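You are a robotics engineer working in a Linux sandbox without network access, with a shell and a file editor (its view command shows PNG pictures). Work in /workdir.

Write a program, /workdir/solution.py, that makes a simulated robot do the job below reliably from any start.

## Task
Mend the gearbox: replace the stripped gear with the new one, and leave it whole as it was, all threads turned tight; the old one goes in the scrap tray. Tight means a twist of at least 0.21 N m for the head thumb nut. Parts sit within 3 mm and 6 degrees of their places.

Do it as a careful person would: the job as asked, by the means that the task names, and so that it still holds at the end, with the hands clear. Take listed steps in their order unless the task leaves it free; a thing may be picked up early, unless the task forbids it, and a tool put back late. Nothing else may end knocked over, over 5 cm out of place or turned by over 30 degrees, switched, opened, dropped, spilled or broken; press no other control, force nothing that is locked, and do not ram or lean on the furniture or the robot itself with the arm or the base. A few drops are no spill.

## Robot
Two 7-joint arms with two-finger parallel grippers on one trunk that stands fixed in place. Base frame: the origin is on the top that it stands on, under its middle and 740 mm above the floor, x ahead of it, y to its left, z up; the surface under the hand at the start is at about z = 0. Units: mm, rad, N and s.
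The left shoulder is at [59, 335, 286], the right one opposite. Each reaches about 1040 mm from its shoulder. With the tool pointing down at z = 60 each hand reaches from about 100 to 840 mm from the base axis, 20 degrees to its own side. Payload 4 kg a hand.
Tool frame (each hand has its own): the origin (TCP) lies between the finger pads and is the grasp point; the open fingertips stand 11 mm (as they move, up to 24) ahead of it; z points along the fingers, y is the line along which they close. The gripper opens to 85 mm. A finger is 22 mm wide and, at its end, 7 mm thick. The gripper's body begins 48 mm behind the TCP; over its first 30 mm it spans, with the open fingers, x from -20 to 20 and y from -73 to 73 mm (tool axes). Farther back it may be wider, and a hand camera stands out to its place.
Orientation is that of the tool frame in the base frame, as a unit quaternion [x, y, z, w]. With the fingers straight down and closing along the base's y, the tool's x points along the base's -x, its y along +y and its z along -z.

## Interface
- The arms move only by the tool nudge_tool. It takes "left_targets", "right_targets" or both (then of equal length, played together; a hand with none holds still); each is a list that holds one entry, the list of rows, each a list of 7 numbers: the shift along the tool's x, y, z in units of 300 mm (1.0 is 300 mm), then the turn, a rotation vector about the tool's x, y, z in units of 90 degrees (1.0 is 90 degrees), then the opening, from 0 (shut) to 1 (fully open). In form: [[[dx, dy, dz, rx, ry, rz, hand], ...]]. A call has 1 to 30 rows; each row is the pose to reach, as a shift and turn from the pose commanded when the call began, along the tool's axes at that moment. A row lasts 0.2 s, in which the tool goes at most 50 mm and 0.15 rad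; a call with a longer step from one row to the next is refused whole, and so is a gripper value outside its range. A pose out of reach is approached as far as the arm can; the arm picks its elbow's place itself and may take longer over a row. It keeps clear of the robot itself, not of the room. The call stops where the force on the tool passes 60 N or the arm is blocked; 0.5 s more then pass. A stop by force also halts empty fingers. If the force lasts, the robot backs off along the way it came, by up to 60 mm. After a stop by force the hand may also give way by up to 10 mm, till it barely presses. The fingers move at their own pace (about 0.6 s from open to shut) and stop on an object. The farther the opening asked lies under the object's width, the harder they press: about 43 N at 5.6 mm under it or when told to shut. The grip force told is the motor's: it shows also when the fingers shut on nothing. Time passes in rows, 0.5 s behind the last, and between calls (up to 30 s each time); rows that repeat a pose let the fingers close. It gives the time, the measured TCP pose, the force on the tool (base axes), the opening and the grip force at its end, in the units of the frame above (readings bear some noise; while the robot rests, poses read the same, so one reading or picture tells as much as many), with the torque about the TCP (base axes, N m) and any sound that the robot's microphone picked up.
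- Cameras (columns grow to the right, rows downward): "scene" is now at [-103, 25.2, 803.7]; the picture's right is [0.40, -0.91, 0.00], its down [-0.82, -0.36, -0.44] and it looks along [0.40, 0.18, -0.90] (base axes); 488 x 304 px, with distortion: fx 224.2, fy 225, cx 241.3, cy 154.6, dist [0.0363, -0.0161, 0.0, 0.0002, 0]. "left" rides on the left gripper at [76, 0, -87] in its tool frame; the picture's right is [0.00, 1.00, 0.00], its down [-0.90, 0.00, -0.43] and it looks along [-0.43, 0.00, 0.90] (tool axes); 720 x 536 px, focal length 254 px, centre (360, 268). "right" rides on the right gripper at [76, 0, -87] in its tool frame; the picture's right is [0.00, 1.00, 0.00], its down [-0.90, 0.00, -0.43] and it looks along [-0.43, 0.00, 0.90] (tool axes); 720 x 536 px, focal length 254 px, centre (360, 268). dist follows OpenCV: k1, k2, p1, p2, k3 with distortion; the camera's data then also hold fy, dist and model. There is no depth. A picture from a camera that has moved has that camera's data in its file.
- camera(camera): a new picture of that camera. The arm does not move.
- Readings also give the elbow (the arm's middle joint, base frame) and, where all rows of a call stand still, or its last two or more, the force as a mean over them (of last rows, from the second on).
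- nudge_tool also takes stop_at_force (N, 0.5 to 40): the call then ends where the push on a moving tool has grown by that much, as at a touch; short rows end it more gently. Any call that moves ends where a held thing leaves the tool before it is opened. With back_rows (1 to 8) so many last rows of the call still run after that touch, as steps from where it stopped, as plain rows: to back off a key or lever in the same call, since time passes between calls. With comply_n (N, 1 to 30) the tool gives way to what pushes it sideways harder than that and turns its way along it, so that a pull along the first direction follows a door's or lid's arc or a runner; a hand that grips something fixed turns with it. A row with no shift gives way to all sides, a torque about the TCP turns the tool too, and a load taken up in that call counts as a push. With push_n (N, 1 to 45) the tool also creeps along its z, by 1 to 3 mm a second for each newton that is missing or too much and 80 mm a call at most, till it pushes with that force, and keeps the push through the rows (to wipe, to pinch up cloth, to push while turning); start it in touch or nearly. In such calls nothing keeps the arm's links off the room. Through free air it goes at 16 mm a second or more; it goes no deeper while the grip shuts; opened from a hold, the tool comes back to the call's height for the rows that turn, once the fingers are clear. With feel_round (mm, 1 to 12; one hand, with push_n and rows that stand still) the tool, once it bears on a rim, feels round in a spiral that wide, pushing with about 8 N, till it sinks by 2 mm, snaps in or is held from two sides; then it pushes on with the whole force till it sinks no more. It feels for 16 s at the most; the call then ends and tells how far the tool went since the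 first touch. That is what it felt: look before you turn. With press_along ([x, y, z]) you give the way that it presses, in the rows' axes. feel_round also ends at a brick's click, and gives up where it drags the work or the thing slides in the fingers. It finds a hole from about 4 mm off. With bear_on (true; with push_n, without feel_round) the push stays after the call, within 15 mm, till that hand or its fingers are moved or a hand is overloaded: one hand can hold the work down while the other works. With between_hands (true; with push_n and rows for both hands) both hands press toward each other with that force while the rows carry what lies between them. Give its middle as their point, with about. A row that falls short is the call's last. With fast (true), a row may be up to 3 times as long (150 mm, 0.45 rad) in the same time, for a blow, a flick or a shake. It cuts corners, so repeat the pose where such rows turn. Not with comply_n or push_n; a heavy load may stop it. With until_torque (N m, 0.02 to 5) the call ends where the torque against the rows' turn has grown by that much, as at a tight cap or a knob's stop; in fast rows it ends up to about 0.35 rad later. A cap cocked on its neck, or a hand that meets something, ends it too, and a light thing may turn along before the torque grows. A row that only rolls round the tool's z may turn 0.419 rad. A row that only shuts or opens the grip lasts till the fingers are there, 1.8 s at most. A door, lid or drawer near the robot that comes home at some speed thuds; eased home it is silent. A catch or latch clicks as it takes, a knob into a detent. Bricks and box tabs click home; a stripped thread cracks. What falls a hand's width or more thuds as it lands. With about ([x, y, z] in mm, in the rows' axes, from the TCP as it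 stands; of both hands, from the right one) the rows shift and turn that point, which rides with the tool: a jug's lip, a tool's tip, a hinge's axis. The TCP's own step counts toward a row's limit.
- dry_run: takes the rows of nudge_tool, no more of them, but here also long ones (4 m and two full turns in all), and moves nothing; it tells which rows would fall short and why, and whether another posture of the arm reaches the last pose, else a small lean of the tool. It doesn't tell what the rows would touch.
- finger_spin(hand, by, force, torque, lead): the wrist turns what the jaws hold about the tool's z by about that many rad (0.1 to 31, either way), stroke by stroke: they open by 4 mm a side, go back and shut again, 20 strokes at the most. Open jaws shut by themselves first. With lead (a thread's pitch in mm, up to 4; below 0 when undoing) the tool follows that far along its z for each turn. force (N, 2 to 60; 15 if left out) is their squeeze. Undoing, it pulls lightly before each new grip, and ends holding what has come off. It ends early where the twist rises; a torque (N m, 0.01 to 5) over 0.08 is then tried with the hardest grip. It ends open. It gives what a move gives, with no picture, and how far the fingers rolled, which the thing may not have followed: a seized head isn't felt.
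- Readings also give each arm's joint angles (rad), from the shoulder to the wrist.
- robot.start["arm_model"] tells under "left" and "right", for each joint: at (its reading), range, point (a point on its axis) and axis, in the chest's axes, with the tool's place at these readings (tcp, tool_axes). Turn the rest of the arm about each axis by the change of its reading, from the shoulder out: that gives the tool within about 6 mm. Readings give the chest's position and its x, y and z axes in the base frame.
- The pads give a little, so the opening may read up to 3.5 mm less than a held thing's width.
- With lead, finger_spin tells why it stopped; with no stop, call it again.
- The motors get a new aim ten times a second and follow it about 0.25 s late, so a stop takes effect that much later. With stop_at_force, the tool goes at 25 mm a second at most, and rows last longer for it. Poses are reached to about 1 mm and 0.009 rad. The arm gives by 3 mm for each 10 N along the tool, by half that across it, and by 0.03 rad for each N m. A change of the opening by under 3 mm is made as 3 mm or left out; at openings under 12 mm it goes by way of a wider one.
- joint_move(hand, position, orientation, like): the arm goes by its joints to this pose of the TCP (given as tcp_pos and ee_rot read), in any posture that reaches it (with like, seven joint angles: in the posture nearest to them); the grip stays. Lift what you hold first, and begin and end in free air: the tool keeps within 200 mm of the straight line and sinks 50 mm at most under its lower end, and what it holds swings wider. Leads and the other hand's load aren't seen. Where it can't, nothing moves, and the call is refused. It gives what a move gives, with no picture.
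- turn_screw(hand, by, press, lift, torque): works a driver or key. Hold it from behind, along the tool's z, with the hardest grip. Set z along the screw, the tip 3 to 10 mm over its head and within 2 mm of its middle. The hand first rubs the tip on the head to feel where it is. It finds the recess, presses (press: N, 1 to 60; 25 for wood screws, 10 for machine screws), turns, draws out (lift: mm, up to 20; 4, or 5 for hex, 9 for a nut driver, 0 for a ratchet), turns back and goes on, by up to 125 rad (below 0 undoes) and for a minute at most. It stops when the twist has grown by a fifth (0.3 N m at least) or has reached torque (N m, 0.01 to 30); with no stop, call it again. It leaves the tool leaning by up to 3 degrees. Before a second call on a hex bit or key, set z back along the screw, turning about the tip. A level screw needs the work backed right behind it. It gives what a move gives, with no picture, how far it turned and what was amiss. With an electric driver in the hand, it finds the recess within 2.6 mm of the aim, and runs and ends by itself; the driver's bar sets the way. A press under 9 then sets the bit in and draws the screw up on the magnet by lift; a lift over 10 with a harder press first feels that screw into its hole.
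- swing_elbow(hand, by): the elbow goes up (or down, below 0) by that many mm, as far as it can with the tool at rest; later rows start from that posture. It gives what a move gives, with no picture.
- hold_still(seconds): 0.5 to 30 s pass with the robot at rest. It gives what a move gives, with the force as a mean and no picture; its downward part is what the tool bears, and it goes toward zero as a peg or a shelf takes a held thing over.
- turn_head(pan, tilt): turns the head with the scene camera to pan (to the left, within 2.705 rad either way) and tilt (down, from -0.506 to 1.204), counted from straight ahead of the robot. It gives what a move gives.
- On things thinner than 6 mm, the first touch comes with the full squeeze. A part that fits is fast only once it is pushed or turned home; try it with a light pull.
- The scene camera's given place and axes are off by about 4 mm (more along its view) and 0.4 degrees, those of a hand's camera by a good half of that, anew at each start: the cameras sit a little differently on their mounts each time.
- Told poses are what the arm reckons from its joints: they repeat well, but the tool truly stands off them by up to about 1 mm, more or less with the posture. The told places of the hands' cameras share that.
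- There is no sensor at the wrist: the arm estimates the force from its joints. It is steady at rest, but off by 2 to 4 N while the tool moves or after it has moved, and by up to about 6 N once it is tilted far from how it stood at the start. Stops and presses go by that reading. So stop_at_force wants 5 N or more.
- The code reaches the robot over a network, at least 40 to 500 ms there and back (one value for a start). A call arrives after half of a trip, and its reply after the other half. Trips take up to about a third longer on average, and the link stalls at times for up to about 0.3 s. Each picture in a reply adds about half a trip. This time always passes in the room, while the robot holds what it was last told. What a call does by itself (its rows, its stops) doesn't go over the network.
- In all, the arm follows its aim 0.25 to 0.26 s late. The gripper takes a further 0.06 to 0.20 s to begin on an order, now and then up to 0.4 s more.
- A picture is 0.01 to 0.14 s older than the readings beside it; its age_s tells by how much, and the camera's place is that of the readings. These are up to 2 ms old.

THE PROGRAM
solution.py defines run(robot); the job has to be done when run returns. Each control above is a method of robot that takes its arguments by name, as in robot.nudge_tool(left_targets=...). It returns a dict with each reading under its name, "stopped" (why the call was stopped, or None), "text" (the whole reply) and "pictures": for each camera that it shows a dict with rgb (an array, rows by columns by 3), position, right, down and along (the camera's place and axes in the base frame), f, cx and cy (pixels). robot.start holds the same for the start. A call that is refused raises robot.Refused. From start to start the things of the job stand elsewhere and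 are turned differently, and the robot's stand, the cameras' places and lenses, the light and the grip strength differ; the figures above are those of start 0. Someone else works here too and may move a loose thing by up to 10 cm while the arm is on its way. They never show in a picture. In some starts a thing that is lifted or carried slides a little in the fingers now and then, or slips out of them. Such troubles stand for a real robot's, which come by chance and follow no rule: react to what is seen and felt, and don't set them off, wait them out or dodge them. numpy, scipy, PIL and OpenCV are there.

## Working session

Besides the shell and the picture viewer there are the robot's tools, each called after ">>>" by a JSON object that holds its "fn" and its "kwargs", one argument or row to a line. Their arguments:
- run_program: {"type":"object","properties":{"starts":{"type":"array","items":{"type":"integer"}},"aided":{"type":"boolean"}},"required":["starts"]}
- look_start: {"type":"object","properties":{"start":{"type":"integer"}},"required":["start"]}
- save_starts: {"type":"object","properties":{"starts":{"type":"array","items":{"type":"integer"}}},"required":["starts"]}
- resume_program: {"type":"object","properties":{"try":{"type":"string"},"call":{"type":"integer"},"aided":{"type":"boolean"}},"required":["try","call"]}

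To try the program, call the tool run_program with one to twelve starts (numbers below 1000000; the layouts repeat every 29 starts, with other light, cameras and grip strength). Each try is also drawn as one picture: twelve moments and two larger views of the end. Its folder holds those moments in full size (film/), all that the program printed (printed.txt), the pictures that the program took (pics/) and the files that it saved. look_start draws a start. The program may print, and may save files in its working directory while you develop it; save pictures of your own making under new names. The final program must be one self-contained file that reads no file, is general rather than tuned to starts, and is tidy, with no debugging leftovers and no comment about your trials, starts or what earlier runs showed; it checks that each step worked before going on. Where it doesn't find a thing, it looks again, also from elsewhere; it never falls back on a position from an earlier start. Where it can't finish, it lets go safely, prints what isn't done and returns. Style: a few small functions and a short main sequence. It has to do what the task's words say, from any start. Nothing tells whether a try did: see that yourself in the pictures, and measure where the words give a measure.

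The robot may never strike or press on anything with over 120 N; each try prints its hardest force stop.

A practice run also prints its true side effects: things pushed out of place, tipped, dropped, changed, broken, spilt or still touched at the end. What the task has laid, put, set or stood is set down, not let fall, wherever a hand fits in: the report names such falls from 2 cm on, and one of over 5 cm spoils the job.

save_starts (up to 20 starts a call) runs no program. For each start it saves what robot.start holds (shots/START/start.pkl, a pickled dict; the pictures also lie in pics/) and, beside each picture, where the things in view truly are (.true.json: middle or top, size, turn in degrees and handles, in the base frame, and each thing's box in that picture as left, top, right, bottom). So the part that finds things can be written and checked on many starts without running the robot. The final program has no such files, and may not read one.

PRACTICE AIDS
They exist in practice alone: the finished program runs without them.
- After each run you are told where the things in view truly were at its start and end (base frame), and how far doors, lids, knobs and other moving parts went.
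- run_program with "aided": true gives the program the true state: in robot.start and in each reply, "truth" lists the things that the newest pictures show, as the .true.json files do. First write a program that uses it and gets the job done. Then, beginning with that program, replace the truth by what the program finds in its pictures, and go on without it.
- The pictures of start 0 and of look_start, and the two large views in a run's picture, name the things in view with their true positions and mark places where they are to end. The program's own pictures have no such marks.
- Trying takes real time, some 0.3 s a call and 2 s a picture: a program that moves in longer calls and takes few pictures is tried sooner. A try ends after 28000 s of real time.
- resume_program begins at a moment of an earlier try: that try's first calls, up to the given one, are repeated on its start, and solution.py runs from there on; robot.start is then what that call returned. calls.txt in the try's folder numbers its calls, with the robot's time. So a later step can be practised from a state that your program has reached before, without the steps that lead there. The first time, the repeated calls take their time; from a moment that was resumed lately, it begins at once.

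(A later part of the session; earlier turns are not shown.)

```bash
cd /workdir; ls; ls src dev runs | head -100; wc -l src/*.py dev/*.py
```

```text
a.txt
b.txt
dev
l.png
m.png
pics
runs
shots
solution.py
src
start0
tab.py
dev:
aided.py
base.py
data.py
g.py
k.py
mont.py
o.py
p.sh
q.py
quiet.py
vt.py

runs:
002_start1
004_start0
005_start0
006_start0
007_start0
008_start0
009_start0
010_start0
011_start0
012_start0
013_start1
013_start16
014_start1
014_start16
015_start31
015_start32
015_start33
015_start34
015_start35
015_start36
015_start37
015_start38
015_start39
015_start40
015_start54
015_start55
017_start33

src:
a_head.py
b_models.py
c_vision.py
d_hand.py
   63 src/a_head.py
  139 src/b_models.py
  169 src/c_vision.py
  127 src/d_hand.py
  119 dev/aided.py
   94 dev/base.py
   33 dev/data.py
   11 dev/g.py
   10 dev/k.py
   11 dev/mont.py
   14 dev/o.py
   13 dev/q.py
    6 dev/quiet.py
   32 dev/vt.py
  841 total
```

```bash
cd /workdir; cat src/a_head.py src/b_models.py
```

```text
"""Replace the stripped gear of the gearbox, working with the left hand and its camera.

Units are mm, N and degrees unless a name says otherwise. A pose is a 4 x 4 matrix in the
base frame; the frame of a part has its origin in the middle of its foot and z along its bore.
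"""
import math
from dataclasses import dataclass

import cv2
import numpy as np
from scipy.optimize import least_squares
from scipy.spatial.transform import Rotation


# ---------------------------------------------------------------- poses

def shift(x=0.0, y=0.0, z=0.0):
    pose = np.eye(4)
    pose[:3, 3] = x, y, z
    return pose


def turn(x=0.0, y=0.0, z=0.0):
    """Rotation by a rotation vector in degrees."""
    pose = np.eye(4)
    pose[:3, :3] = cv2.Rodrigues(np.radians([x, y, z]))[0]
    return pose


def apply(pose, points):
    return points @ pose[:3, :3].T + pose[:3, 3]


def inverse(pose):
    return np.linalg.inv(pose)


def rotvec(pose):
    return Rotation.from_matrix(pose[:3, :3]).as_rotvec(degrees=True)


def yaw_of(pose):
    return math.degrees(math.atan2(pose[1, 0], pose[0, 0]))


def tilt_of(pose):
    return math.degrees(math.acos(np.clip(pose[2, 2], -1, 1)))


def nudged(pose, change):
    """Shift a pose and turn it about its own origin, both along the base axes."""
    return shift(*(pose[:3, 3] + change[:3])) @ turn(*change[3:]) @ shift(*-pose[:3, 3]) @ pose


def wrap(angle, period=360):
    return (angle + period / 2) % period - period / 2


def apart(a, b):
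    """Horizontal distance between two poses."""
    return float(np.linalg.norm(a[:2, 3] - b[:2, 3]))


# ---------------------------------------------------------------- shapes

# Weights on log(R, G, B) that rise by about 1 from the surroundings into each colour.
COLOURS = {
    'red': (0.8, -0.4, -0.4), 'green': (-1.0, 1.6, -0.6), 'blue': (-0.8, 0.0, 0.8),
    'brass': (0.0, 1.2, -1.2), 'tan': (0.6, 2.4, -3.0), 'black': (-0.4, -0.4, -0.4),
    'steel': (0.2, 0.2, 0.2), 'hole': (0.0, 0.0, 0.0),
}


def prism(colour, corners, z0, z1, at=np.eye(4)):
    """A convex solid: its colour and its vertices."""
    return colour, apply(at, np.array([(x, y, z) for z in (z0, z1) for x, y in corners], float))


def box(colour, x, y, z0, z1, at=np.eye(4)):
    return prism(colour, [(-x, -y), (x, -y), (x, y), (-x, y)], z0, z1, at)


def disc(colour, radius, z0, z1, at=np.eye(4)):
    angles = np.linspace(0, 2 * math.pi, 36, endpoint=False)
    return prism(colour, radius * np.c_[np.cos(angles), np.sin(angles)], z0, z1, at)


def rod(colour, radius, start, end, height, yaw):
    """A level cylinder that points away from the bore."""
    return disc(colour, radius, start, end, turn(z=yaw) @ shift(z=height) @ turn(y=90))


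def faces(colour, radius, height, at=np.eye(4)):
    """A round mark on both ends of a part."""
    return [disc(colour, radius, z, z, at) for z in (0, height)]


def gear_shape(colour):
    return [disc(colour, 40.7, 0, 9), disc('steel', 14, 9, 23), *faces('hole', 5.3, 23)]


def block_shape():
    corners = [(i * x, j * y) for x, y in ((64, 9), (58, 15)) for i in (1, -1) for j in (1, -1)]
    return [prism('red', corners, 0, 12), *faces('steel', 11.7, 12)]


def swash_shape():
    pins = [rod('steel', *size, 5, yaw) for size in ((1.5, 24, 29), (2.6, 29, 34)) for yaw in (30, 150, 270)]
    return [disc('blue', 23.8, 0, 9.5), disc('steel', 14.2, 9.5, 18), *faces('hole', 5.3, 18), *pins]


def rotor_shape():
    solids = [disc('black', 15, 0, 30)]
    for yaw in (0, 180):
        fork = turn(z=yaw) @ shift(x=55)
        solids += [rod('steel', 6, 15, 22, 20, yaw), rod('black', 8, 22, 43, 20, yaw),
                   box('black', 12, 8, 12, 15, fork), box('black', 12, 8.1, 25, 27.5, fork)]
    return solids


def placed(shape, pose):
    return [(colour, apply(pose, vertices)) for colour, vertices in shape]


def cloud(shape, spacing=5.0):
    """Points that fill the bounding box of each solid."""
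    grids = [np.meshgrid(*(np.linspace(low, high, 2 + int((high - low) / spacing))
                           for low, high in zip(vertices.min(0), vertices.max(0)))) for _, vertices in shape]
    return np.concatenate([np.stack(grid, -1).reshape(-1, 3) for grid in grids])


@dataclass(eq=False)
class Rest:
    """A way in which a part can lie, and how the jaws take it then."""
    pose: np.ndarray                # of the part, over what it lies on
    period: int                     # turn after which it looks the same; 0 if it is round
    width: float = 0.0              # between the jaws
    lip: float = 0.0                # the fingers stay this far above what it lies on
    places: tuple = ((0, 0),)       # where the jaws can take it


@dataclass(eq=False)
class Part:
    name: str
    shape: list
    seat: float                     # height of its foot in the gearbox
    rests: list                     # upright first
    pitch: float = 30.0             # lean of the hand at which the mast passes the palm
    pose: np.ndarray = None
    lost: bool = False

    @property
    def period(self):
        return self.rests[0].period

    def rest(self):
        return max(self.rests, key=lambda rest: rest.pose[2, :3] @ np.abs(self.pose[2, :3])
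                   if rest.pose[2, 1] > 0.5 else rest.pose[2, :3] @ self.pose[2, :3])


def overturned(height):
    return shift(z=height) @ turn(x=180)


def sideways(radius, height):
    return shift(z=radius) @ turn(x=90) @ shift(z=-height / 2)


def make_gear(name, colour):
    return Part(name, gear_shape(colour), 32, [Rest(UPRIGHT, 0, 28, 10), Rest(overturned(23), 0, 83, 15)])


def make_stack():
    """What sits on the mast above the gear, from the bottom up."""
    ends = ((35, 0), (-35, 0))
    return [
        Part('bearing block', block_shape(), 56,
             [Rest(UPRIGHT, 180, 30, 1.5, ((0, 0), *ends)), Rest(overturned(12), 180, 30, 1.5, ends),
              Rest(sideways(15, 12), 360, 12, 8, ends)]),
        Part('shaft collar', [disc('brass', 10.9, 0, 14), *faces('hole', 5.3, 14)], 68,
             [Rest(UPRIGHT, 0, 22, 1.5), Rest(sideways(11, 14), 180)]),
        Part('swash plate', swash_shape(), 82, [Rest(UPRIGHT, 120, 28, 11), Rest(overturned(18), 120, 48, 9)]),
        Part('rotor head', rotor_shape(), 100,
             [Rest(UPRIGHT, 180, 30, 7), Rest(overturned(30), 180, 16, 2, ((42, 0), (-42, 0))),
              Rest(sideways(15, 30), 360, 16, 7, ((42, -5), (-42, -5)))]),
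        Part('thumb nut', [disc('steel', 15.8, 0, 13), *faces('hole', 3.05, 13)], 130,
             [Rest(UPRIGHT, 0, 32, 1.5), Rest(sideways(16, 13), 180)], pitch=0),
    ]


UPRIGHT = np.eye(4)
MAST_TOP = 142
TRAY_FLOOR = 4
PLATE = [box('black', 80, 65, 0, 6)]
HOUSING = [box('steel', 66, 48, 6, 30, shift(y=5)), disc('brass', 8, 30, 44, shift(y=47))]
POSTS = [disc('steel', radius, 30, top, shift(x)) for x in (-53, 53) for radius, top in ((7, 56), (2, 70))]
MAST = [disc('steel', 5, 30, MAST_TOP)]
TRAY = [box('red', 65, 65, 0, 26)]
TRAY_WALLS = [box('red', 65, 65, 0, TRAY_FLOOR),
              *(box('red', 2.5, 65, 0, 26, turn(z=yaw) @ shift(62.5)) for yaw in range(0, 360, 90))]
```

```bash
cd /workdir; cat src/c_vision.py src/d_hand.py
```

```text
# ---------------------------------------------------------------- vision

class View:
    """One picture with the place of its camera; what the gripper hides is masked."""

    def __init__(self, picture, mount=np.eye(4), gripper=()):
        told = np.eye(4)
        told[:3] = np.array([picture[key] for key in ('right', 'down', 'along', 'position')]).T
        self.pose = told @ mount
        self.lens = np.array([[picture['f'], 0, picture['cx']],
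                              [0, picture.get('fy', picture['f']), picture['cy']], [0, 0, 1]])
        rgb = np.asarray(picture['rgb'], np.float32)
        if 'dist' in picture:
            rgb = cv2.undistort(rgb, self.lens, np.array(picture['dist'], float))
        self.rgb = cv2.GaussianBlur(rgb, (0, 0), 0.6)
        self.log = np.log(self.rgb + 15)
        self.hidden = np.zeros(rgb.shape[:2], np.uint8)
        self.hidden[[0, -1]] = self.hidden[:, [0, -1]] = 1
        self.hide(gripper)

    def hide(self, shape):
        for _, vertices in shape:
            fill(self.hidden, self.project(vertices), 1)

    def project(self, points):
        rays = apply(inverse(self.pose), points) @ self.lens.T
        return rays[..., :2] / np.maximum(rays[..., 2:], 1) - 0.5


def fill(image, pixels, value):
    hull = cv2.convexHull(np.clip(pixels * 16, -1e6, 1e6).astype(np.int32))
    cv2.fillConvexPoly(image, hull, value, shift=4)


def lookup(image, pixels):
    """Nearest pixels of an image; outside it, those of its border."""
    column, row = (np.clip(np.rint(pixels[..., i]), 0, image.shape[1 - i] - 1).astype(int) for i in (0, 1))
    return image[row, column]


def outline(view, shape, pose, spacing):
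    """Points on the visible colour edges of a shape, their picture normals and colour weights."""
    solids = sorted(shape, key=lambda solid: round((solid[1] @ np.round(pose[2, :3])).max(), 3))
    colours = np.array([(0, 0, 0)] + [COLOURS[colour] for colour, _ in solids])
    labels = np.zeros(view.hidden.shape, np.uint8)
    points, normals, owners = [], [], []
    for label, (_, vertices) in enumerate(solids, 1):
        pixels = view.project(apply(pose, vertices))
        fill(labels, pixels, label)
        hull = cv2.convexHull(pixels.astype(np.float32), returnPoints=False).ravel()
        sides = pixels[np.roll(hull, -1)] - pixels[hull]
        lengths = np.linalg.norm(sides, axis=1) + 1e-9
        ends = np.cumsum(lengths)
        count = int(np.clip(ends[-1] / spacing, 6, 200))
        marks = (np.arange(count) + 0.5) * ends[-1] / count
        side = np.searchsorted(ends, marks)
        back = ((ends[side] - marks) / lengths[side])[:, None]
        points.append(vertices[hull[side]] * back + vertices[np.roll(hull, -1)[side]] * (1 - back))
        normals.append(sides[side, ::-1] * (1, -1) / lengths[side, None])
        owners.append(np.full(count, label))
    points, normals, owners = (np.concatenate(x) for x in (points, normals, owners))
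    pixels = view.project(apply(pose, points))
    inner, outer = lookup(labels, pixels - 1.5 * normals), lookup(labels, pixels + 2.5 * normals)
    weights = colours[owners] - colours[outer]
    keep = (inner == owners) & (outer < owners) & weights.any(1)
    shiny = np.array([False] + [colour == 'steel' for colour, _ in solids])[owners] & (outer == 0)
    return points[keep], normals[keep], weights[keep], shiny[keep]


def contrast(view, pixels, normals, weights, shiny, reach):
    """How well each edge point shows, from 0 to 1; nan where the gripper hides it."""
    inner, outer = pixels - reach * normals, pixels + reach * normals
    step = ((lookup(view.log, inner) - lookup(view.log, outer)) * weights).sum(-1)
    step = np.clip(np.where(shiny, 4 * np.abs(step), step) / 0.5, 0, 1)
    return np.where(lookup(view.hidden, pixels), np.nan, step)


def around(radius, step):
    """Level offsets on a grid within a radius."""
    line = np.arange(-(radius // step), radius // step + 1) * step
    grid = np.stack(np.meshgrid(line, line, [0.0]), -1).reshape(-1, 3)
    return grid[np.linalg.norm(grid, axis=1) <= radius]


def scan(view, shape, poses, offsets, step):
    """Try the shape at each pose with each offset; the best score and its pose."""
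    best = 0.0, poses[0]
    for pose in poses:
        scale = view.lens[0, 0] / abs(view.pose[2, 3] - pose[2, 3])
        points, *edge = outline(view, shape, pose, 2 * scale)
        if len(points) < 12:
            continue
        left = offsets
        for stride, keep in ((max(1, len(points) // 14), 100 + len(offsets) // 50), (1, 1)):
            pixels = view.project(apply(pose, points[::stride]) + left[:, None])
            shown = contrast(view, pixels, *(x[::stride] for x in edge), max(1.2, 0.8 * step * scale))
            scores = np.nan_to_num(shown, nan=0.4).mean(1)
            left = left[np.argsort(-scores)[:keep]]
        if scores.max() > best[0]:
            best = float(scores.max()), shift(*left[0]) @ pose
    return best


def find_edges(view, shape, pose, reach):
    """Search along the outline's normals: shape points, normals and the pixels of their edges."""
    points, normals, weights, shiny = outline(view, shape, pose, 2.0)
    pixels = view.project(apply(pose, points))
    steps = np.arange(-reach - 1, reach + 1.01, 0.25)
    lines = (pixels[:, None] + steps[:, None] * normals[:, None]).astype(np.float32)
    if not len(lines):
        return points, normals, pixels
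    profile = (cv2.remap(view.rgb, lines, None, cv2.INTER_LINEAR) * weights[:, None]).sum(-1)
    slope = profile[:, :-8] - profile[:, 8:]
    slope = np.where(shiny[:, None], np.abs(slope), slope)
    steps = steps[4:-4]
    peak = (slope * (1 - 0.4 * (steps / reach) ** 2)).argmax(1)
    near = np.abs(steps - steps[peak, None]) <= 1.5
    mass = np.maximum(slope - 0.6 * slope[np.arange(len(peak)), peak, None], 0) * near + 1e-9
    edges = pixels + normals * ((mass * steps).sum(1) / mass.sum(1))[:, None]
    clear = ~lookup(view.hidden, lines).any(1)
    keep = clear & (contrast(view, edges, normals, weights, shiny, 2) > 0.3)
    return points[keep], normals[keep], edges[keep]


def refine(views, shape, pose, slack, mount_slack=(0,) * 6):
    """Fit the shape's outline to the pictures; slack tells how far each of x, y, z and the turns may be off.

    Gives the pose and the correction of the camera's mount.
    """
    slack = np.array([*slack, *mount_slack], float)
    free, values = slack > 0, np.zeros((slack > 0).sum())
    told = [view.pose for view in views]

    def unpack(values):
        change = np.zeros(12)
        change[free] = values * slack[free]
        return nudged(pose, change[:6]), nudged(np.eye(4), change[6:])

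    def errors(values, edges):
        fitted, mount = unpack(values)
        gaps = []
        for view, camera, (points, normals, pixels) in zip(views, told, edges):
            view.pose = camera @ mount
            gaps.append(((view.project(apply(fitted, points)) - pixels) * normals).sum(1))
        gaps = np.concatenate(gaps)
        return np.r_[np.sign(gaps) * np.sqrt(np.log1p((gaps / 0.8) ** 2)), values]

    for reach in (6, 4, 2.5, 2):
        edges = [find_edges(view, shape, unpack(values)[0], reach) for view in views]
        values = least_squares(errors, values, args=(edges,), method='lm', xtol=1e-3).x
        errors(values, edges)
    return unpack(values)


def match(view, shape, pose):
    """The share of the visible outline that the picture confirms."""
    points, *edge = outline(view, shape, pose, 2.0)
    shown = contrast(view, view.project(apply(pose, points)), *edge, 2)
    return float(np.nansum(shown) / max(np.isfinite(shown).sum(), 0.3 * len(shown), 1))


def track(view, shape, pose, period, radius=8.0, rise=0.0):
    """Measure a shape that is about at pose; how well it matches, and its pose."""
    turns = range(-9, 10, 3) if period else [0]
    _, pose = scan(view, shape, [nudged(pose, [0, 0, 0, 0, 0, yaw]) for yaw in turns], around(radius, 1.3), 1.3)
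    pose, _ = refine([view], shape, pose, (3, 3, rise, 0, 0, 4 * bool(period)))
    return match(view, shape, pose), pose


# ---------------------------------------------------------------- hand

class Setback(Exception):
    """A step did not work out and may be tried again."""


class Unfinished(Exception):
    """The job cannot be finished."""


def tool(yaw, pitch=0.0):
    """Fingers down; with pitch the wrist leans toward yaw and the camera comes over the fingertips."""
    return turn(z=yaw) @ turn(y=180 + pitch)


def tip_ahead(opening):
    """How far the fingertips stand ahead of the TCP."""
    return 53 * math.sqrt(1 - (opening / 114 - 0.079) ** 2) - 28.8


def pinch(yaw, pitch, width, lip):
    """The tool's pose for taking an upright thing at the origin, fingertips at the height lip."""
    side = 1 if pitch >= 0 else -1
    inset = side * (4.5 if pitch else 11)
    return turn(z=yaw) @ shift(inset, 0, lip) @ tool(0, pitch) @ shift(11 * side, 0, -tip_ahead(width))


def jaws(opening):
    """Fingers and palm in the tool's frame."""
    tip, solids = tip_ahead(opening), [box('black', 19, 64, -80, -50)]
    for side in (1, -1):
        solids += [box('black', 11, 3.8, tip - 38, tip, shift(y=side * (opening / 2 + 3.6))),
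                   box('black', 14, 14, -60, tip - 33, shift(y=side * (opening / 2 + 15)))]
    return solids


WRIST = [box('black', 38, 38, -300, -85), box('black', 30, 22, -115, -75, shift(68))]


def steps(start, goal, length):
    """Poses along the straight way from start to goal, each short enough for a row."""
    change = np.r_[goal[:3, 3] - start[:3, 3], rotvec(goal @ inverse(start))]
    count = max(1, math.ceil(np.linalg.norm(change[:3]) / length), math.ceil(np.linalg.norm(change[3:]) / 8))
    return [nudged(start, change * k / count) for k in range(1, count + 1)]


class Hand:
    """One arm; pose is where it is told to be, measured where it reads."""

    def __init__(self, robot, side):
        self.robot, self.side = robot, side
        self.held = self.offset = None
        self.read(robot.start)
        self.pose, self.opening = self.measured, 85.0

    def read(self, reply):
        self.text = reply['text']
        self.width = reply[self.side + '_gripper_width']
        self.joints = reply[self.side + '_joint angles']
        self.measured = shift(*reply[self.side + '_tcp_pos'])
        self.measured[:3, :3] = Rotation.from_quat(reply[self.side + '_ee_rot']).as_matrix()
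        if self.held:
            self.held.pose = self.measured @ self.offset
        return reply

    def call(self, control, **arguments):
        """Use a control that moves the arm by itself."""
        try:
            self.read(getattr(self.robot, control)(hand=self.side, **arguments))
        except self.robot.Refused as refusal:
            raise Setback(f'{control} was refused: {refusal}')
        self.pose = self.measured

    def rows(self, path):
        moves = [inverse(self.pose) @ pose for pose in path]
        rows = [np.r_[move[:3, 3] / 300, rotvec(move) / 90, self.opening / 85].tolist() for move in moves]
        return {self.side + '_targets': [rows]}

    def follow(self, path, **options):
        """Play the poses as rows; True if a touch ended the way."""
        for first in range(0, len(path), 22):
            part, width = path[first:first + 22], self.width
            reply = self.read(self.robot.nudge_tool(**self.rows(part), **options))
            if self.held and self.opening == 0 and self.width < width - 4:
                self.held.lost, name, self.held = True, self.held.name, None
                self.pose = self.measured if reply['stopped'] else part[-1]
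                raise Setback(f'the {name} slipped out of the fingers')
            if 'changed by as much' in self.text:
                way = part[-1][:3, 3] - self.pose[:3, 3]
                self.pose = shift(*way * (way @ (self.measured - self.pose)[:3, 3]) / (way @ way)) @ self.pose
                return True
            if reply['stopped'] or 'out of reach' in self.text:
                self.pose = self.measured
                raise Setback(reply['stopped'] or 'a pose was out of reach')
            self.pose = part[-1]
        return False

    def move(self, goal, length=25.0, **options):
        return self.follow(steps(self.pose, goal, length), **options)

    def feel(self, rise, force):
        """Go straight up or down until the force has grown by so much; True at a touch."""
        return self.move(shift(z=rise) @ self.pose, 4.0, stop_at_force=force)

    def grip(self, opening):
        self.opening = min(85.0, opening)
        self.follow([self.pose])

    def unwind(self, wrist):
        """Roll back until the last joint is about at the given angle, in rad."""
        angle = math.degrees(wrist - self.joints[6])
        self.follow([self.pose @ turn(z=a) for a in np.linspace(0, angle, 2 + int(abs(angle) / 8))[1:]])

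    def reaches(self, *poses):
        return 'short' not in self.robot.dry_run(**self.rows(poses))['text']

    def rest_at(self, pose, posture):
        """Go by the joints to a pose in free air."""
        self.call('joint_move', position=pose[:3, 3].tolist(), like=posture,
                  orientation=Rotation.from_matrix(pose[:3, :3]).as_quat().tolist())

    def bulk(self, opening=None):
        """Points that fill the hand and what it holds, in the tool's frame."""
        points = np.r_[cloud(jaws(opening or self.width), 4), cloud(WRIST, 10)]
        return np.r_[points, apply(self.offset, cloud(self.held.shape))] if self.held else points
```

```bash
cd /workdir; cat dev/base.py dev/aided.py dev/quiet.py dev/data.py dev/vt.py; cat /tmp/probe.py
```

```text
import math
import numpy as np
import cv2
from scipy.spatial.transform import Rotation as Rot

CAM_AT = np.array([76.0, 0.0, -87.0])
CAM_ALONG = np.array([-0.4317, 0.0, 0.902])

def down(yaw=0.0, pitch=0.0):
    """Tool pointing down; yaw about base z, pitch about the tool's y."""
    return (Rot.from_euler('z', yaw, degrees=True) * Rot.from_quat([0, 1, 0, 0]) * Rot.from_euler('y', pitch, degrees=True))

class Hand:
    def __init__(self, robot, side):
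        self.robot, self.side = robot, side
        self.read(robot.start); self.sync()
        self.grip = min(1.0, self.width / 85.0)
        if robot.start[side + '_gripper_force'] > 10: self.grip = 0.0
    def sync(self):
        self.cpos, self.crot = self.pos.copy(), self.rot
    def read(self, r):
        s = self.side
        self.last = r
        self.pos = np.array(r[s + '_tcp_pos'], float)
        self.rot = Rot.from_quat(r[s + '_ee_rot'])
        self.force = np.array(r[s + '_wrist_force'], float)
        self.torque = np.array(r[s + '_wrist_torque'], float)
        self.width = r[s + '_gripper_width']
        return r
    def rows(self, rows, **kw):
        return self.read(self.robot.nudge_tool(**{self.side + '_targets': [rows]}, **kw))
    def go(self, pos=None, rot=None, grip=None, step=40.0, hold=0, **kw):
        rot = self.crot if rot is None else rot
        pos = self.cpos if pos is None else np.array(pos, float)
        if grip is not None: self.grip = grip
        while True:
            d = self.crot.inv().apply(pos - self.cpos)
            w = (self.crot.inv() * rot).as_rotvec()
            n = max(1, math.ceil(np.linalg.norm(d) / step), math.ceil(np.linalg.norm(w) / 0.14))
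            m = min(n, 30 - hold)
            rows = [[*(d * k / n / 300), *(w * k / n / (math.pi / 2)), self.grip] for k in range(1, m + 1)]
            rows += [rows[-1]] * hold
            r = self.rows([[float(x) for x in q] for q in rows], **kw)
            if r['stopped'] and 'changed by as much' in r['text'] and np.linalg.norm(d) > 0:
                v = self.crot.apply(d); v /= np.linalg.norm(v); self.cpos = self.cpos + v * ((self.pos - self.cpos) @ v); return r
            self.cpos = self.cpos + self.crot.apply(d * m / n); self.crot = self.crot * Rot.from_rotvec(w * m / n)
            if r['stopped'] or 'out of reach' in r['text'] or 'push_n' in kw or 'comply_n' in kw: self.sync(); return r
            if m == n: return r
    def show(self, tag=''):
        r = self.last
        extra = [l for l in r['text'].split('\n') if not l.startswith(('left_', 'right_', 'chest', 'head pan', 'clock', 'stops so far', 'left joints', 'right joints'))]
        print(tag, self.side[0], 't', r['clock'], 'pos', self.pos.round(1), 'err', (self.pos-self.cpos).round(1), (self.rot*self.crot.inv()).as_rotvec(degrees=True).round(1), 'F', self.force, 'T', self.torque, 'w', self.width, r[self.side + '_gripper_force'], 'q', np.round(r[self.side + '_joint angles'],2), extra)
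    def snap(self):
        r = self.robot.camera(camera=self.side); self.last_truth = r.get('truth', []); return r
    def truth(self, *names):
        for t in self.last_truth:
            if any(n in t['name'] for n in names) and 'centre' in t: print('   ', t['name'], t['centre'], t['size'], t['yaw'], t['tilt'], t['foot_top_z'])

def tip_ahead(w):
    c = -0.079 + w / 114.0
    return 11 + 53 * (math.sqrt(1 - c * c) - 0.751)

def tilted(xy, floor, w, yaw, pitch=30, inset=6.0, gap=1.5):
    """TCP pose whose pads take a part with its axis at xy, the lower finger corner gap above floor."""
    R = down(yaw, pitch)
    corner = R.apply([-11, 0, tip_ahead(w)])
    u = down(yaw, 0).apply([1, 0, 0])
    return np.array([xy[0], xy[1], floor + gap]) - u * inset - corner, R

class Arm:
    def __init__(self, start, side):
        m = start['arm_model'][side]
        self.at = np.array(m['at']); self.lim = np.array(m['range'])
        C = np.array(start['chest axes']).T; c = np.array(start['chest position'])
        self.pts = np.array(m['point']) @ C.T + c; self.axes = np.array(m['axis']) @ C.T
        self.axes /= np.linalg.norm(self.axes, axis=1)[:, None]
        self.tcp = C @ np.array(m['tcp']) + c; self.R0 = Rot.from_matrix(C @ np.array(m['tool_axes']).T).as_matrix()
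    def fk(self, q):
        R, t = np.eye(3), np.zeros(3); P, A = [], []
        for p, a, d in zip(self.pts, self.axes, q - self.at):
            P.append(R @ p + t); A.append(R @ a)
            Q = cv2.Rodrigues(a * d)[0]
            t = t + R @ (p - Q @ p); R = R @ Q
        return R @ self.tcp + t, R @ self.R0, np.array(P), np.array(A)
    def ik(self, pos, rot, q, q3=0.0):
        q = np.array(q, float); q[2] = q3; Rt = rot.as_matrix(); free = [0, 1, 3, 4, 5, 6]
        for _ in range(60):
            p, R, P, A = self.fk(q)
            e = np.r_[(pos - p) / 300, cv2.Rodrigues(Rt @ R.T)[0].ravel()]
            if np.abs(e).max() < 1e-4: return q
            J = np.c_[np.cross(A, p - P) / 300, A].T[:, free]
            dq = J.T @ np.linalg.solve(J @ J.T + 1e-3 * np.eye(6), e)
            q[free] += dq * min(1, 0.4 / np.abs(dq).max())
        return None
import pickle, time
NAMES = dict(nut='head thumb nut', rotor='rotor head', swash='swash plate', collar='shaft collar', block='bearing block', old='stripped gear', new='new gear', tray='scrap tray')
# seat, height, width, floor, inset
P = dict(nut=(130, 13, 32, 1.5, 11), rotor=(100, 30, 30, 7, 6), swash=(82, 18, 28, 11, 4.5), collar=(68, 14, 22, 1.5, 6), block=(56, 12, 30, 1.2, 6), old=(32, 23, 28, 10, 6), new=(32, 23, 28, 10, 6))
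def run(robot):
    R = Hand(robot, 'right'); L = Hand(robot, 'left'); A = Arm(robot.start, 'left')
    known = {}; LOG = []; T0 = time.time(); print('T0', T0)
    def note(r):
        for t in r.get('truth', []):
            for k, n in NAMES.items():
                if t['name'] == n and 'centre' in t:
                    c = np.array(t['centre'], float); y = math.radians(t['yaw'])
                    if k == 'swash': c[:2] -= 5 * np.array([math.sin(y), -math.cos(y)])
                    if k in known and np.linalg.norm(c - known[k][0]) > 4 and k != held[0]: print('   MOVED', k, known[k], c, t['yaw'], t['tilt'], 't', L.last['clock'])
                    known[k] = (c, t['yaw'], t['tilt'])
    held = [None]
    def look(tag, name=None):
        r = L.snap(); note(r); LOG.append((tag, name, r['pictures']['left'], r.get('truth'), L.pos.copy(), L.rot.as_quat(), L.width))
        if name:
            c, y, t = known[name]
            print('  ', tag, name, 't', L.last['clock'], 'at', c.round(1), y, 'tilt', t, 'in hand', down(yawof(), 0).inv().apply(c - L.pos).round(1), 'w', L.width)
    def yawof():
        y = L.crot.apply([0, 1, 0]); return math.degrees(math.atan2(-y[0], y[1]))
    def grasp_pose(name, xy, foot, yaw):
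        s, h, w, fl, inset = P[name]
        return tilted(xy, foot, w, yaw, 0 if name == 'nut' else 30, inset, fl)
    def best_yaw(name, xy):
        best = []
        for yaw in range(-60, 200, 10):
            p, Q = grasp_pose(name, xy, 0, yaw)
            q = A.ik(p, Q, [0.5, 0.6, -0.4, 2.0, 0.0, 0.5, 1.9 - math.radians(yaw)], -0.4)
            if q is None: continue
            wrist = A.fk(q)[2][5]
            d = np.array([math.cos(math.radians(yaw)), math.sin(math.radians(yaw))])
            cost = abs(yaw - 90) / 100 + 30 * max(0, q[3] - 2.3) + max(0, 170 - np.hypot(*wrist[:2])) / 20 + max(0, 70 - np.linalg.norm(xy + 90 * d - M)) / 10
            best.append((cost, yaw, q))
        c, yaw, q = min(best, key=lambda b: b[0]); print('yaw for', name, xy, yaw, round(c, 2), q.round(2)); return yaw
    def pick(name, foot, yaw):
        s, h, w, fl, inset = P[name]
        for k in range(3):
            p, Q = grasp_pose(name, known[name][0][:2] if foot == 0 else M, foot, yaw)
            L.go([p[0], p[1], max(L.cpos[2], 190)], Q, grip=(w + 16) / 85); look('over', name)
            p, Q = grasp_pose(name, known[name][0][:2] if foot == 0 else M, foot, yaw)
            L.go(p + [0, 0, 45], step=25); look('near', name)
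            p, Q = grasp_pose(name, known[name][0][:2] if foot == 0 else M, foot, yaw)
            L.go(p + [0, 0, 45]); L.go(p, step=4, stop_at_force=10); L.show('at')
            L.go(grip=0); look('shut', name)
            if abs(L.width - w) < 3: held[0] = name; return p
            L.go(grip=(w + 16) / 85); L.go([*L.cpos[:2], 190])
        raise RuntimeError('pick ' + name)
    def chk(name):
        if abs(L.width - P[name][2]) > 3:
            L.show('LOST'); robot.hold_still(seconds=2); look('lost', name); note(robot.camera(camera='scene')); print(known[name]); raise RuntimeError('lost ' + name)
    def put(name, xy, yaw, z=0):
        s, h, w, fl, inset = P[name]
        p, Q = grasp_pose(name, xy, z, yaw)
        L.go([p[0], p[1], L.cpos[2]], Q); L.show('carried'); look('carried', name); chk(name)
        L.go(p + [0, 0, 15], step=25); chk(name); L.go(p - [0, 0, 5], step=2.5, stop_at_force=6); L.show('put'); look('put', name)
        L.go(grip=(w + 16) / 85); held[0] = None; L.go(L.cpos + [0, 0, 60]); look('left', name)
        L.go([*L.cpos[:2], 190])
    def mount(name, yaw=90):
        s, h, w, fl, inset = P[name]
        L.go(L.cpos + [0, 0, 150], step=25); look('lifted', name); chk(name)
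        p, Q = grasp_pose(name, M, 150, yaw)
        L.go(p, Q); look('above', name); chk(name)
        for k in range(5):
            e = M - known[name][0][:2]
            if np.abs(e).max() > 0.9: L.go(L.cpos + [*e, 0])
            z0 = L.cpos.copy()
            L.go(L.cpos - [0, 0, 150 - s + 4], step=4, stop_at_force=8); L.show('down'); look('down', name)
            if known[name][0][2] - h / 2 < s + (9 if name == 'nut' else 2): break
            L.go(z0 + [*np.random.randn(2) * 0.5, 0], step=8); look('above', name)
        if name != 'nut':
            L.go(grip=(w + 16) / 85); held[0] = None; L.go([*L.cpos[:2], 200], step=25); look('mounted', name)
    try:
        note(robot.start); note(robot.turn_head(pan=0.1, tilt=1.15)); 
        R.go([330, -480, 430], down(-20)); R.show()
        r = robot.camera(camera='scene'); note(r); LOG.append(('survey', None, r['pictures']['scene'], r.get('truth'), None, None, None))
        L.go([300, 200, 330], down(60, 25), grip=1); look('survey')
        M = known['nut'][0][:2].copy(); print('M', M)
        L.go([M[0], M[1] - 40, 330], down(90, 30)); look('survey')
        L.go([M[0], M[1], 190], down(90, 30)); look('cal')
        for yaw in (225, 110, 0):
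            L.go([M[0], M[1], 195], down(yaw, 0)); look('cal'); L.show('cal')
        L.go(rot=down(90), grip=0.55); L.go([*M, 154.5]); held[0] = 'nut'
        def roll(a, grip):
            n = math.ceil(abs(a) / 0.41)
            L.rows([[0, 0, 0, 0, 0, 0, grip]] + [[0, 0, 0, 0, 0, a * k / n / (math.pi / 2), grip] for k in range(1, n + 1)]); L.crot = L.crot * Rot.from_rotvec([0, 0, a]); L.grip = grip
        roll(math.radians(120), 0.55); print('wall', time.time() - T0)
        for i in range(12):
            roll(-4.6, 0); L.show('undo'); z = L.cpos[2] + 0.73
            r = L.go(L.cpos + [0, 0, 7], step=1.5, stop_at_force=6); L.show('pull')
            if not r['stopped']: break
            L.go([*M, z], grip=0.5); roll(4.6, 0.5)
        strokes = i + 1; print('wall', time.time() - T0)
        L.go(L.cpos + [0, 0, 45], step=8); look('lifted', 'nut')
        L.go(rot=down(90)); L.show('back')
        spots = dict(nut=(75, -130), rotor=(10, -180), block=(-55, -180), swash=(-120, -150), collar=(-120, -70))
        put('nut', M + spots['nut'], 90)
        for name in ('rotor', 'swash', 'collar', 'block', 'old'):
            p = pick(name, P[name][0], 90)
            L.go(L.cpos + [0, 0, 150 - P[name][0]], step=8, stop_at_force=15); L.show('up'); look('lifted', name); chk(name)
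            if name != 'old': put(name, M + spots[name], 90)
        xy = known['tray'][0][:2]; yaw = best_yaw('old', xy)
        p, Q = grasp_pose('old', xy, 150, yaw); L.go(p, Q); look('over tray', 'tray')
        put('old', known['tray'][0][:2], yaw, 4)
        pick('new', 0, best_yaw('new', known['new'][0][:2])); mount('new')
        for name in ('block', 'collar', 'swash', 'rotor', 'nut'):
            pick(name, 0, 90); mount(name)
        print('wall', time.time() - T0)
        for i in range(5):
            r = L.read(robot.finger_spin(hand='left', by=25, force=20, lead=1.0, torque=0.35)); L.sync(); L.show('spin'); look('spun', 'nut')
            if 'stopped' in r['text']: break
        L.go(L.cpos + [0, 0, 60], grip=0.6); look('end', 'nut'); print(known)
    except Exception as e:
        print('FAILED', e)
    print('wall', time.time() - T0)
    for l in LOG: l[2]['rgb'] = cv2.imencode('.png', l[2]['rgb'])[1]
    pickle.dump(LOG, open('log.pkl', 'wb'))
import builtins
_f = open('verbose.txt', 'w')
def print(*a):
    s = ' '.join(str(x) for x in a)
    _f.write(s + '\n'); _f.flush()
    if s.lstrip().startswith(('MOVED', 'LOST', 'FAILED')): builtins.print(s[:260])
import pickle,cv2,numpy as np
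NAMES = dict(nut='head thumb nut', rotor='rotor head', swash='swash plate', collar='shaft collar', block='bearing block', old='stripped gear', new='new gear', tray='scrap tray')
def load(run):
    out=[]
    for l in pickle.load(open(f'/workdir/runs/{run}/log.pkl','rb')):
        d=dict(l[2]); d['rgb']=cv2.imdecode(d['rgb'],1)
        for k in('position','right','down','along'): d[k]=np.array(d[k],float)
        d['tag'],d['name'],d['pos'],d['quat'],d['width']=l[0],l[1],l[4],l[5],l[6]
        d['truth']={k:t for t in (l[3] or []) for k,n in NAMES.items() if t['name']==n and 'centre' in t}
        out.append(d)
    return out
def sheet(imgs,cols,path,labels=None):
    h=max(i.shape[0] for i in imgs); w=max(i.shape[1] for i in imgs); rows=-(-len(imgs)//cols)
    S=np.zeros((rows*h,cols*w,3),np.uint8)
    for k,i in enumerate(imgs):
        i=np.ascontiguousarray(i)
        if labels: cv2.putText(i,str(labels[k]),(3,13),0,0.45,(255,0,255),1)
        S[k//cols*h:k//cols*h+i.shape[0],k%cols*w:k%cols*w+i.shape[1]]=i
    cv2.imwrite(path,S[:,:,::-1])
def ortho(d,c,z,half=80,res=0.2,halfy=None):
    halfy=halfy or half
    gx=(np.arange(int(2*half/res))+0.5)*res-half; gy=(np.arange(int(2*halfy/res))+0.5)*res-halfy
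    X=c[0]-gx[:,None]+0*gy[None]; Y=c[1]-gy[None]+0*gx[:,None]
    P=np.stack([X,Y,np.full_like(X,z)],-1)-d['position']
    w=P@d['along']; u=d['cx']+d['f']*(P@d['right'])/w; v=d['cy']+d['f']*(P@d['down'])/w
    return cv2.remap(d['rgb'],u.astype('f4'),v.astype('f4'),cv2.INTER_CUBIC)
def grid(im,res,step=10):
    im=im.copy(); h,w=im.shape[:2]
    for k in range(-20,21):
        for j in range(-20,21):
            x=int(w/2+k*step/res); y=int(h/2+j*step/res)
            if 0<=x<w and 0<=y<h: im[y:y+2,x:x+2]=(255,0,255) if (k and j) else (0,255,255)
    return im
import sys,time; sys.path.insert(0,'/workdir/dev')
from data import load, sheet
for f in ('a_head','b_models','c_vision'): exec(open(f'/workdir/src/{f}.py').read())
SH=dict(new=gear_shape('green'),old=gear_shape('tan'),block=block_shape(),swash=swash_shape(),rotor=rotor_shape(),
  collar=[disc('brass',10.85,0,14),*faces('hole',5.3,14)], nut=[disc('steel',15.8,0,13),*faces('hole',3.05,13)])
H=dict(new=23,old=23,block=12,swash=18,rotor=30,collar=14,nut=13)
SEAT=dict(old=32,block=56,collar=68,swash=82,rotor=100,nut=130)
def tip_ahead(w): return 11+53*(math.sqrt(1-(w/114-0.079)**2)-0.751)
def gripper(tool,w):
    s=[box('black',19,80,-80,-50,tool)]
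    t=tip_ahead(w)
    for sg in (1,-1):
        s.append(box('black',11.5,4.5,t-38,t+0.5,tool@shift(y=sg*(w/2+4))))
        s.append(box('black',14,22,-60,t-31,tool@shift(y=sg*(w/2+22))))
    return s
def toolpose(d):
    T=np.eye(4); T[:3,:3]=Rotation.from_quat(d['quat']).as_matrix(); T[:3,3]=d['pos']; return T
def view(d,mount=np.eye(4)):
    return View(d,mount,gripper(toolpose(d),d['width']) if d['pos'] is not None else ())
def truepose(d,k):
    t=d['truth'][k]; T=shift(*t['centre'])@turn(z=t['yaw'])@shift(0,5 if k=='swash' else 0,-H[k]/2); return T
def draw(v,shape,pose,box=None,z=4):
    im=np.clip(v.rgb,0,255).astype(np.uint8); im=(255*(im/255.)**0.7).astype(np.uint8); im[v.hidden>0,2]+=50
    p,n,w,s=outline(v,shape,pose,2); px=v.project(apply(pose,p))
    c=v.project(pose[:3,3]+[0,0,10]); b=box or 50
    x0,y0=int(c[0])-b,int(c[1])-b
    im=cv2.copyMakeBorder(im,400,400,400,400,0)[y0+400:y0+400+2*b,x0+400:x0+400+2*b]; im=cv2.resize(im,None,fx=z,fy=z,interpolation=cv2.INTER_CUBIC)
    for q in px: cv2.circle(im,tuple(np.rint((q-[x0,y0]+0.5)*z-0.5).astype(int).tolist()),0 if z<3 else 1,(255,0,255),-1)
    return im
def placed(shape,T): return [(c,apply(T,v)) for c,v in shape]
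PLATE=[box('black',80,65,0,6)]
RUNS=['014_start1','014_start16']+['015_start%d'%s for s in (31,32,34,35,36,38,40,54,55)]
def run(robot):
    L=Hand(robot,'left'); R=Hand(robot,'right')
    print(L.joints,R.joints)
    R.rest_at(shift(330,-480,430)@tool(0),[-0.9,0.2,-0.3,1.4,0,1.5,2.0]); print(R.text[:600])
    L.rest_at(shift(280,200,330)@tool(70,25),[0.0,0.4,-0.4,1.8,-0.3,0.8,1.9]); print(L.joints, L.measured[:3,3])
    for xy in ((116,214),(116,78),(167,49),(201,181),(205,278),(145,-290),(100,-200),(150,-18),(396,221),(330,-380)):
        out=[]
        for yaw in range(-75,211,15):
            g=shift(*xy)@pinch(yaw,30,28,10)
            r=robot.dry_run(**L.rows([shift(z=60)@g,g])); out.append('.' if 'short' in r['text'] and 'no row' not in r['text'] else str(yaw))
            if xy==(116,214) and yaw in(-60,90,0): print(yaw,{k:v for k,v in r.items() if k!='pictures'})
        print(xy,' '.join(out))
```

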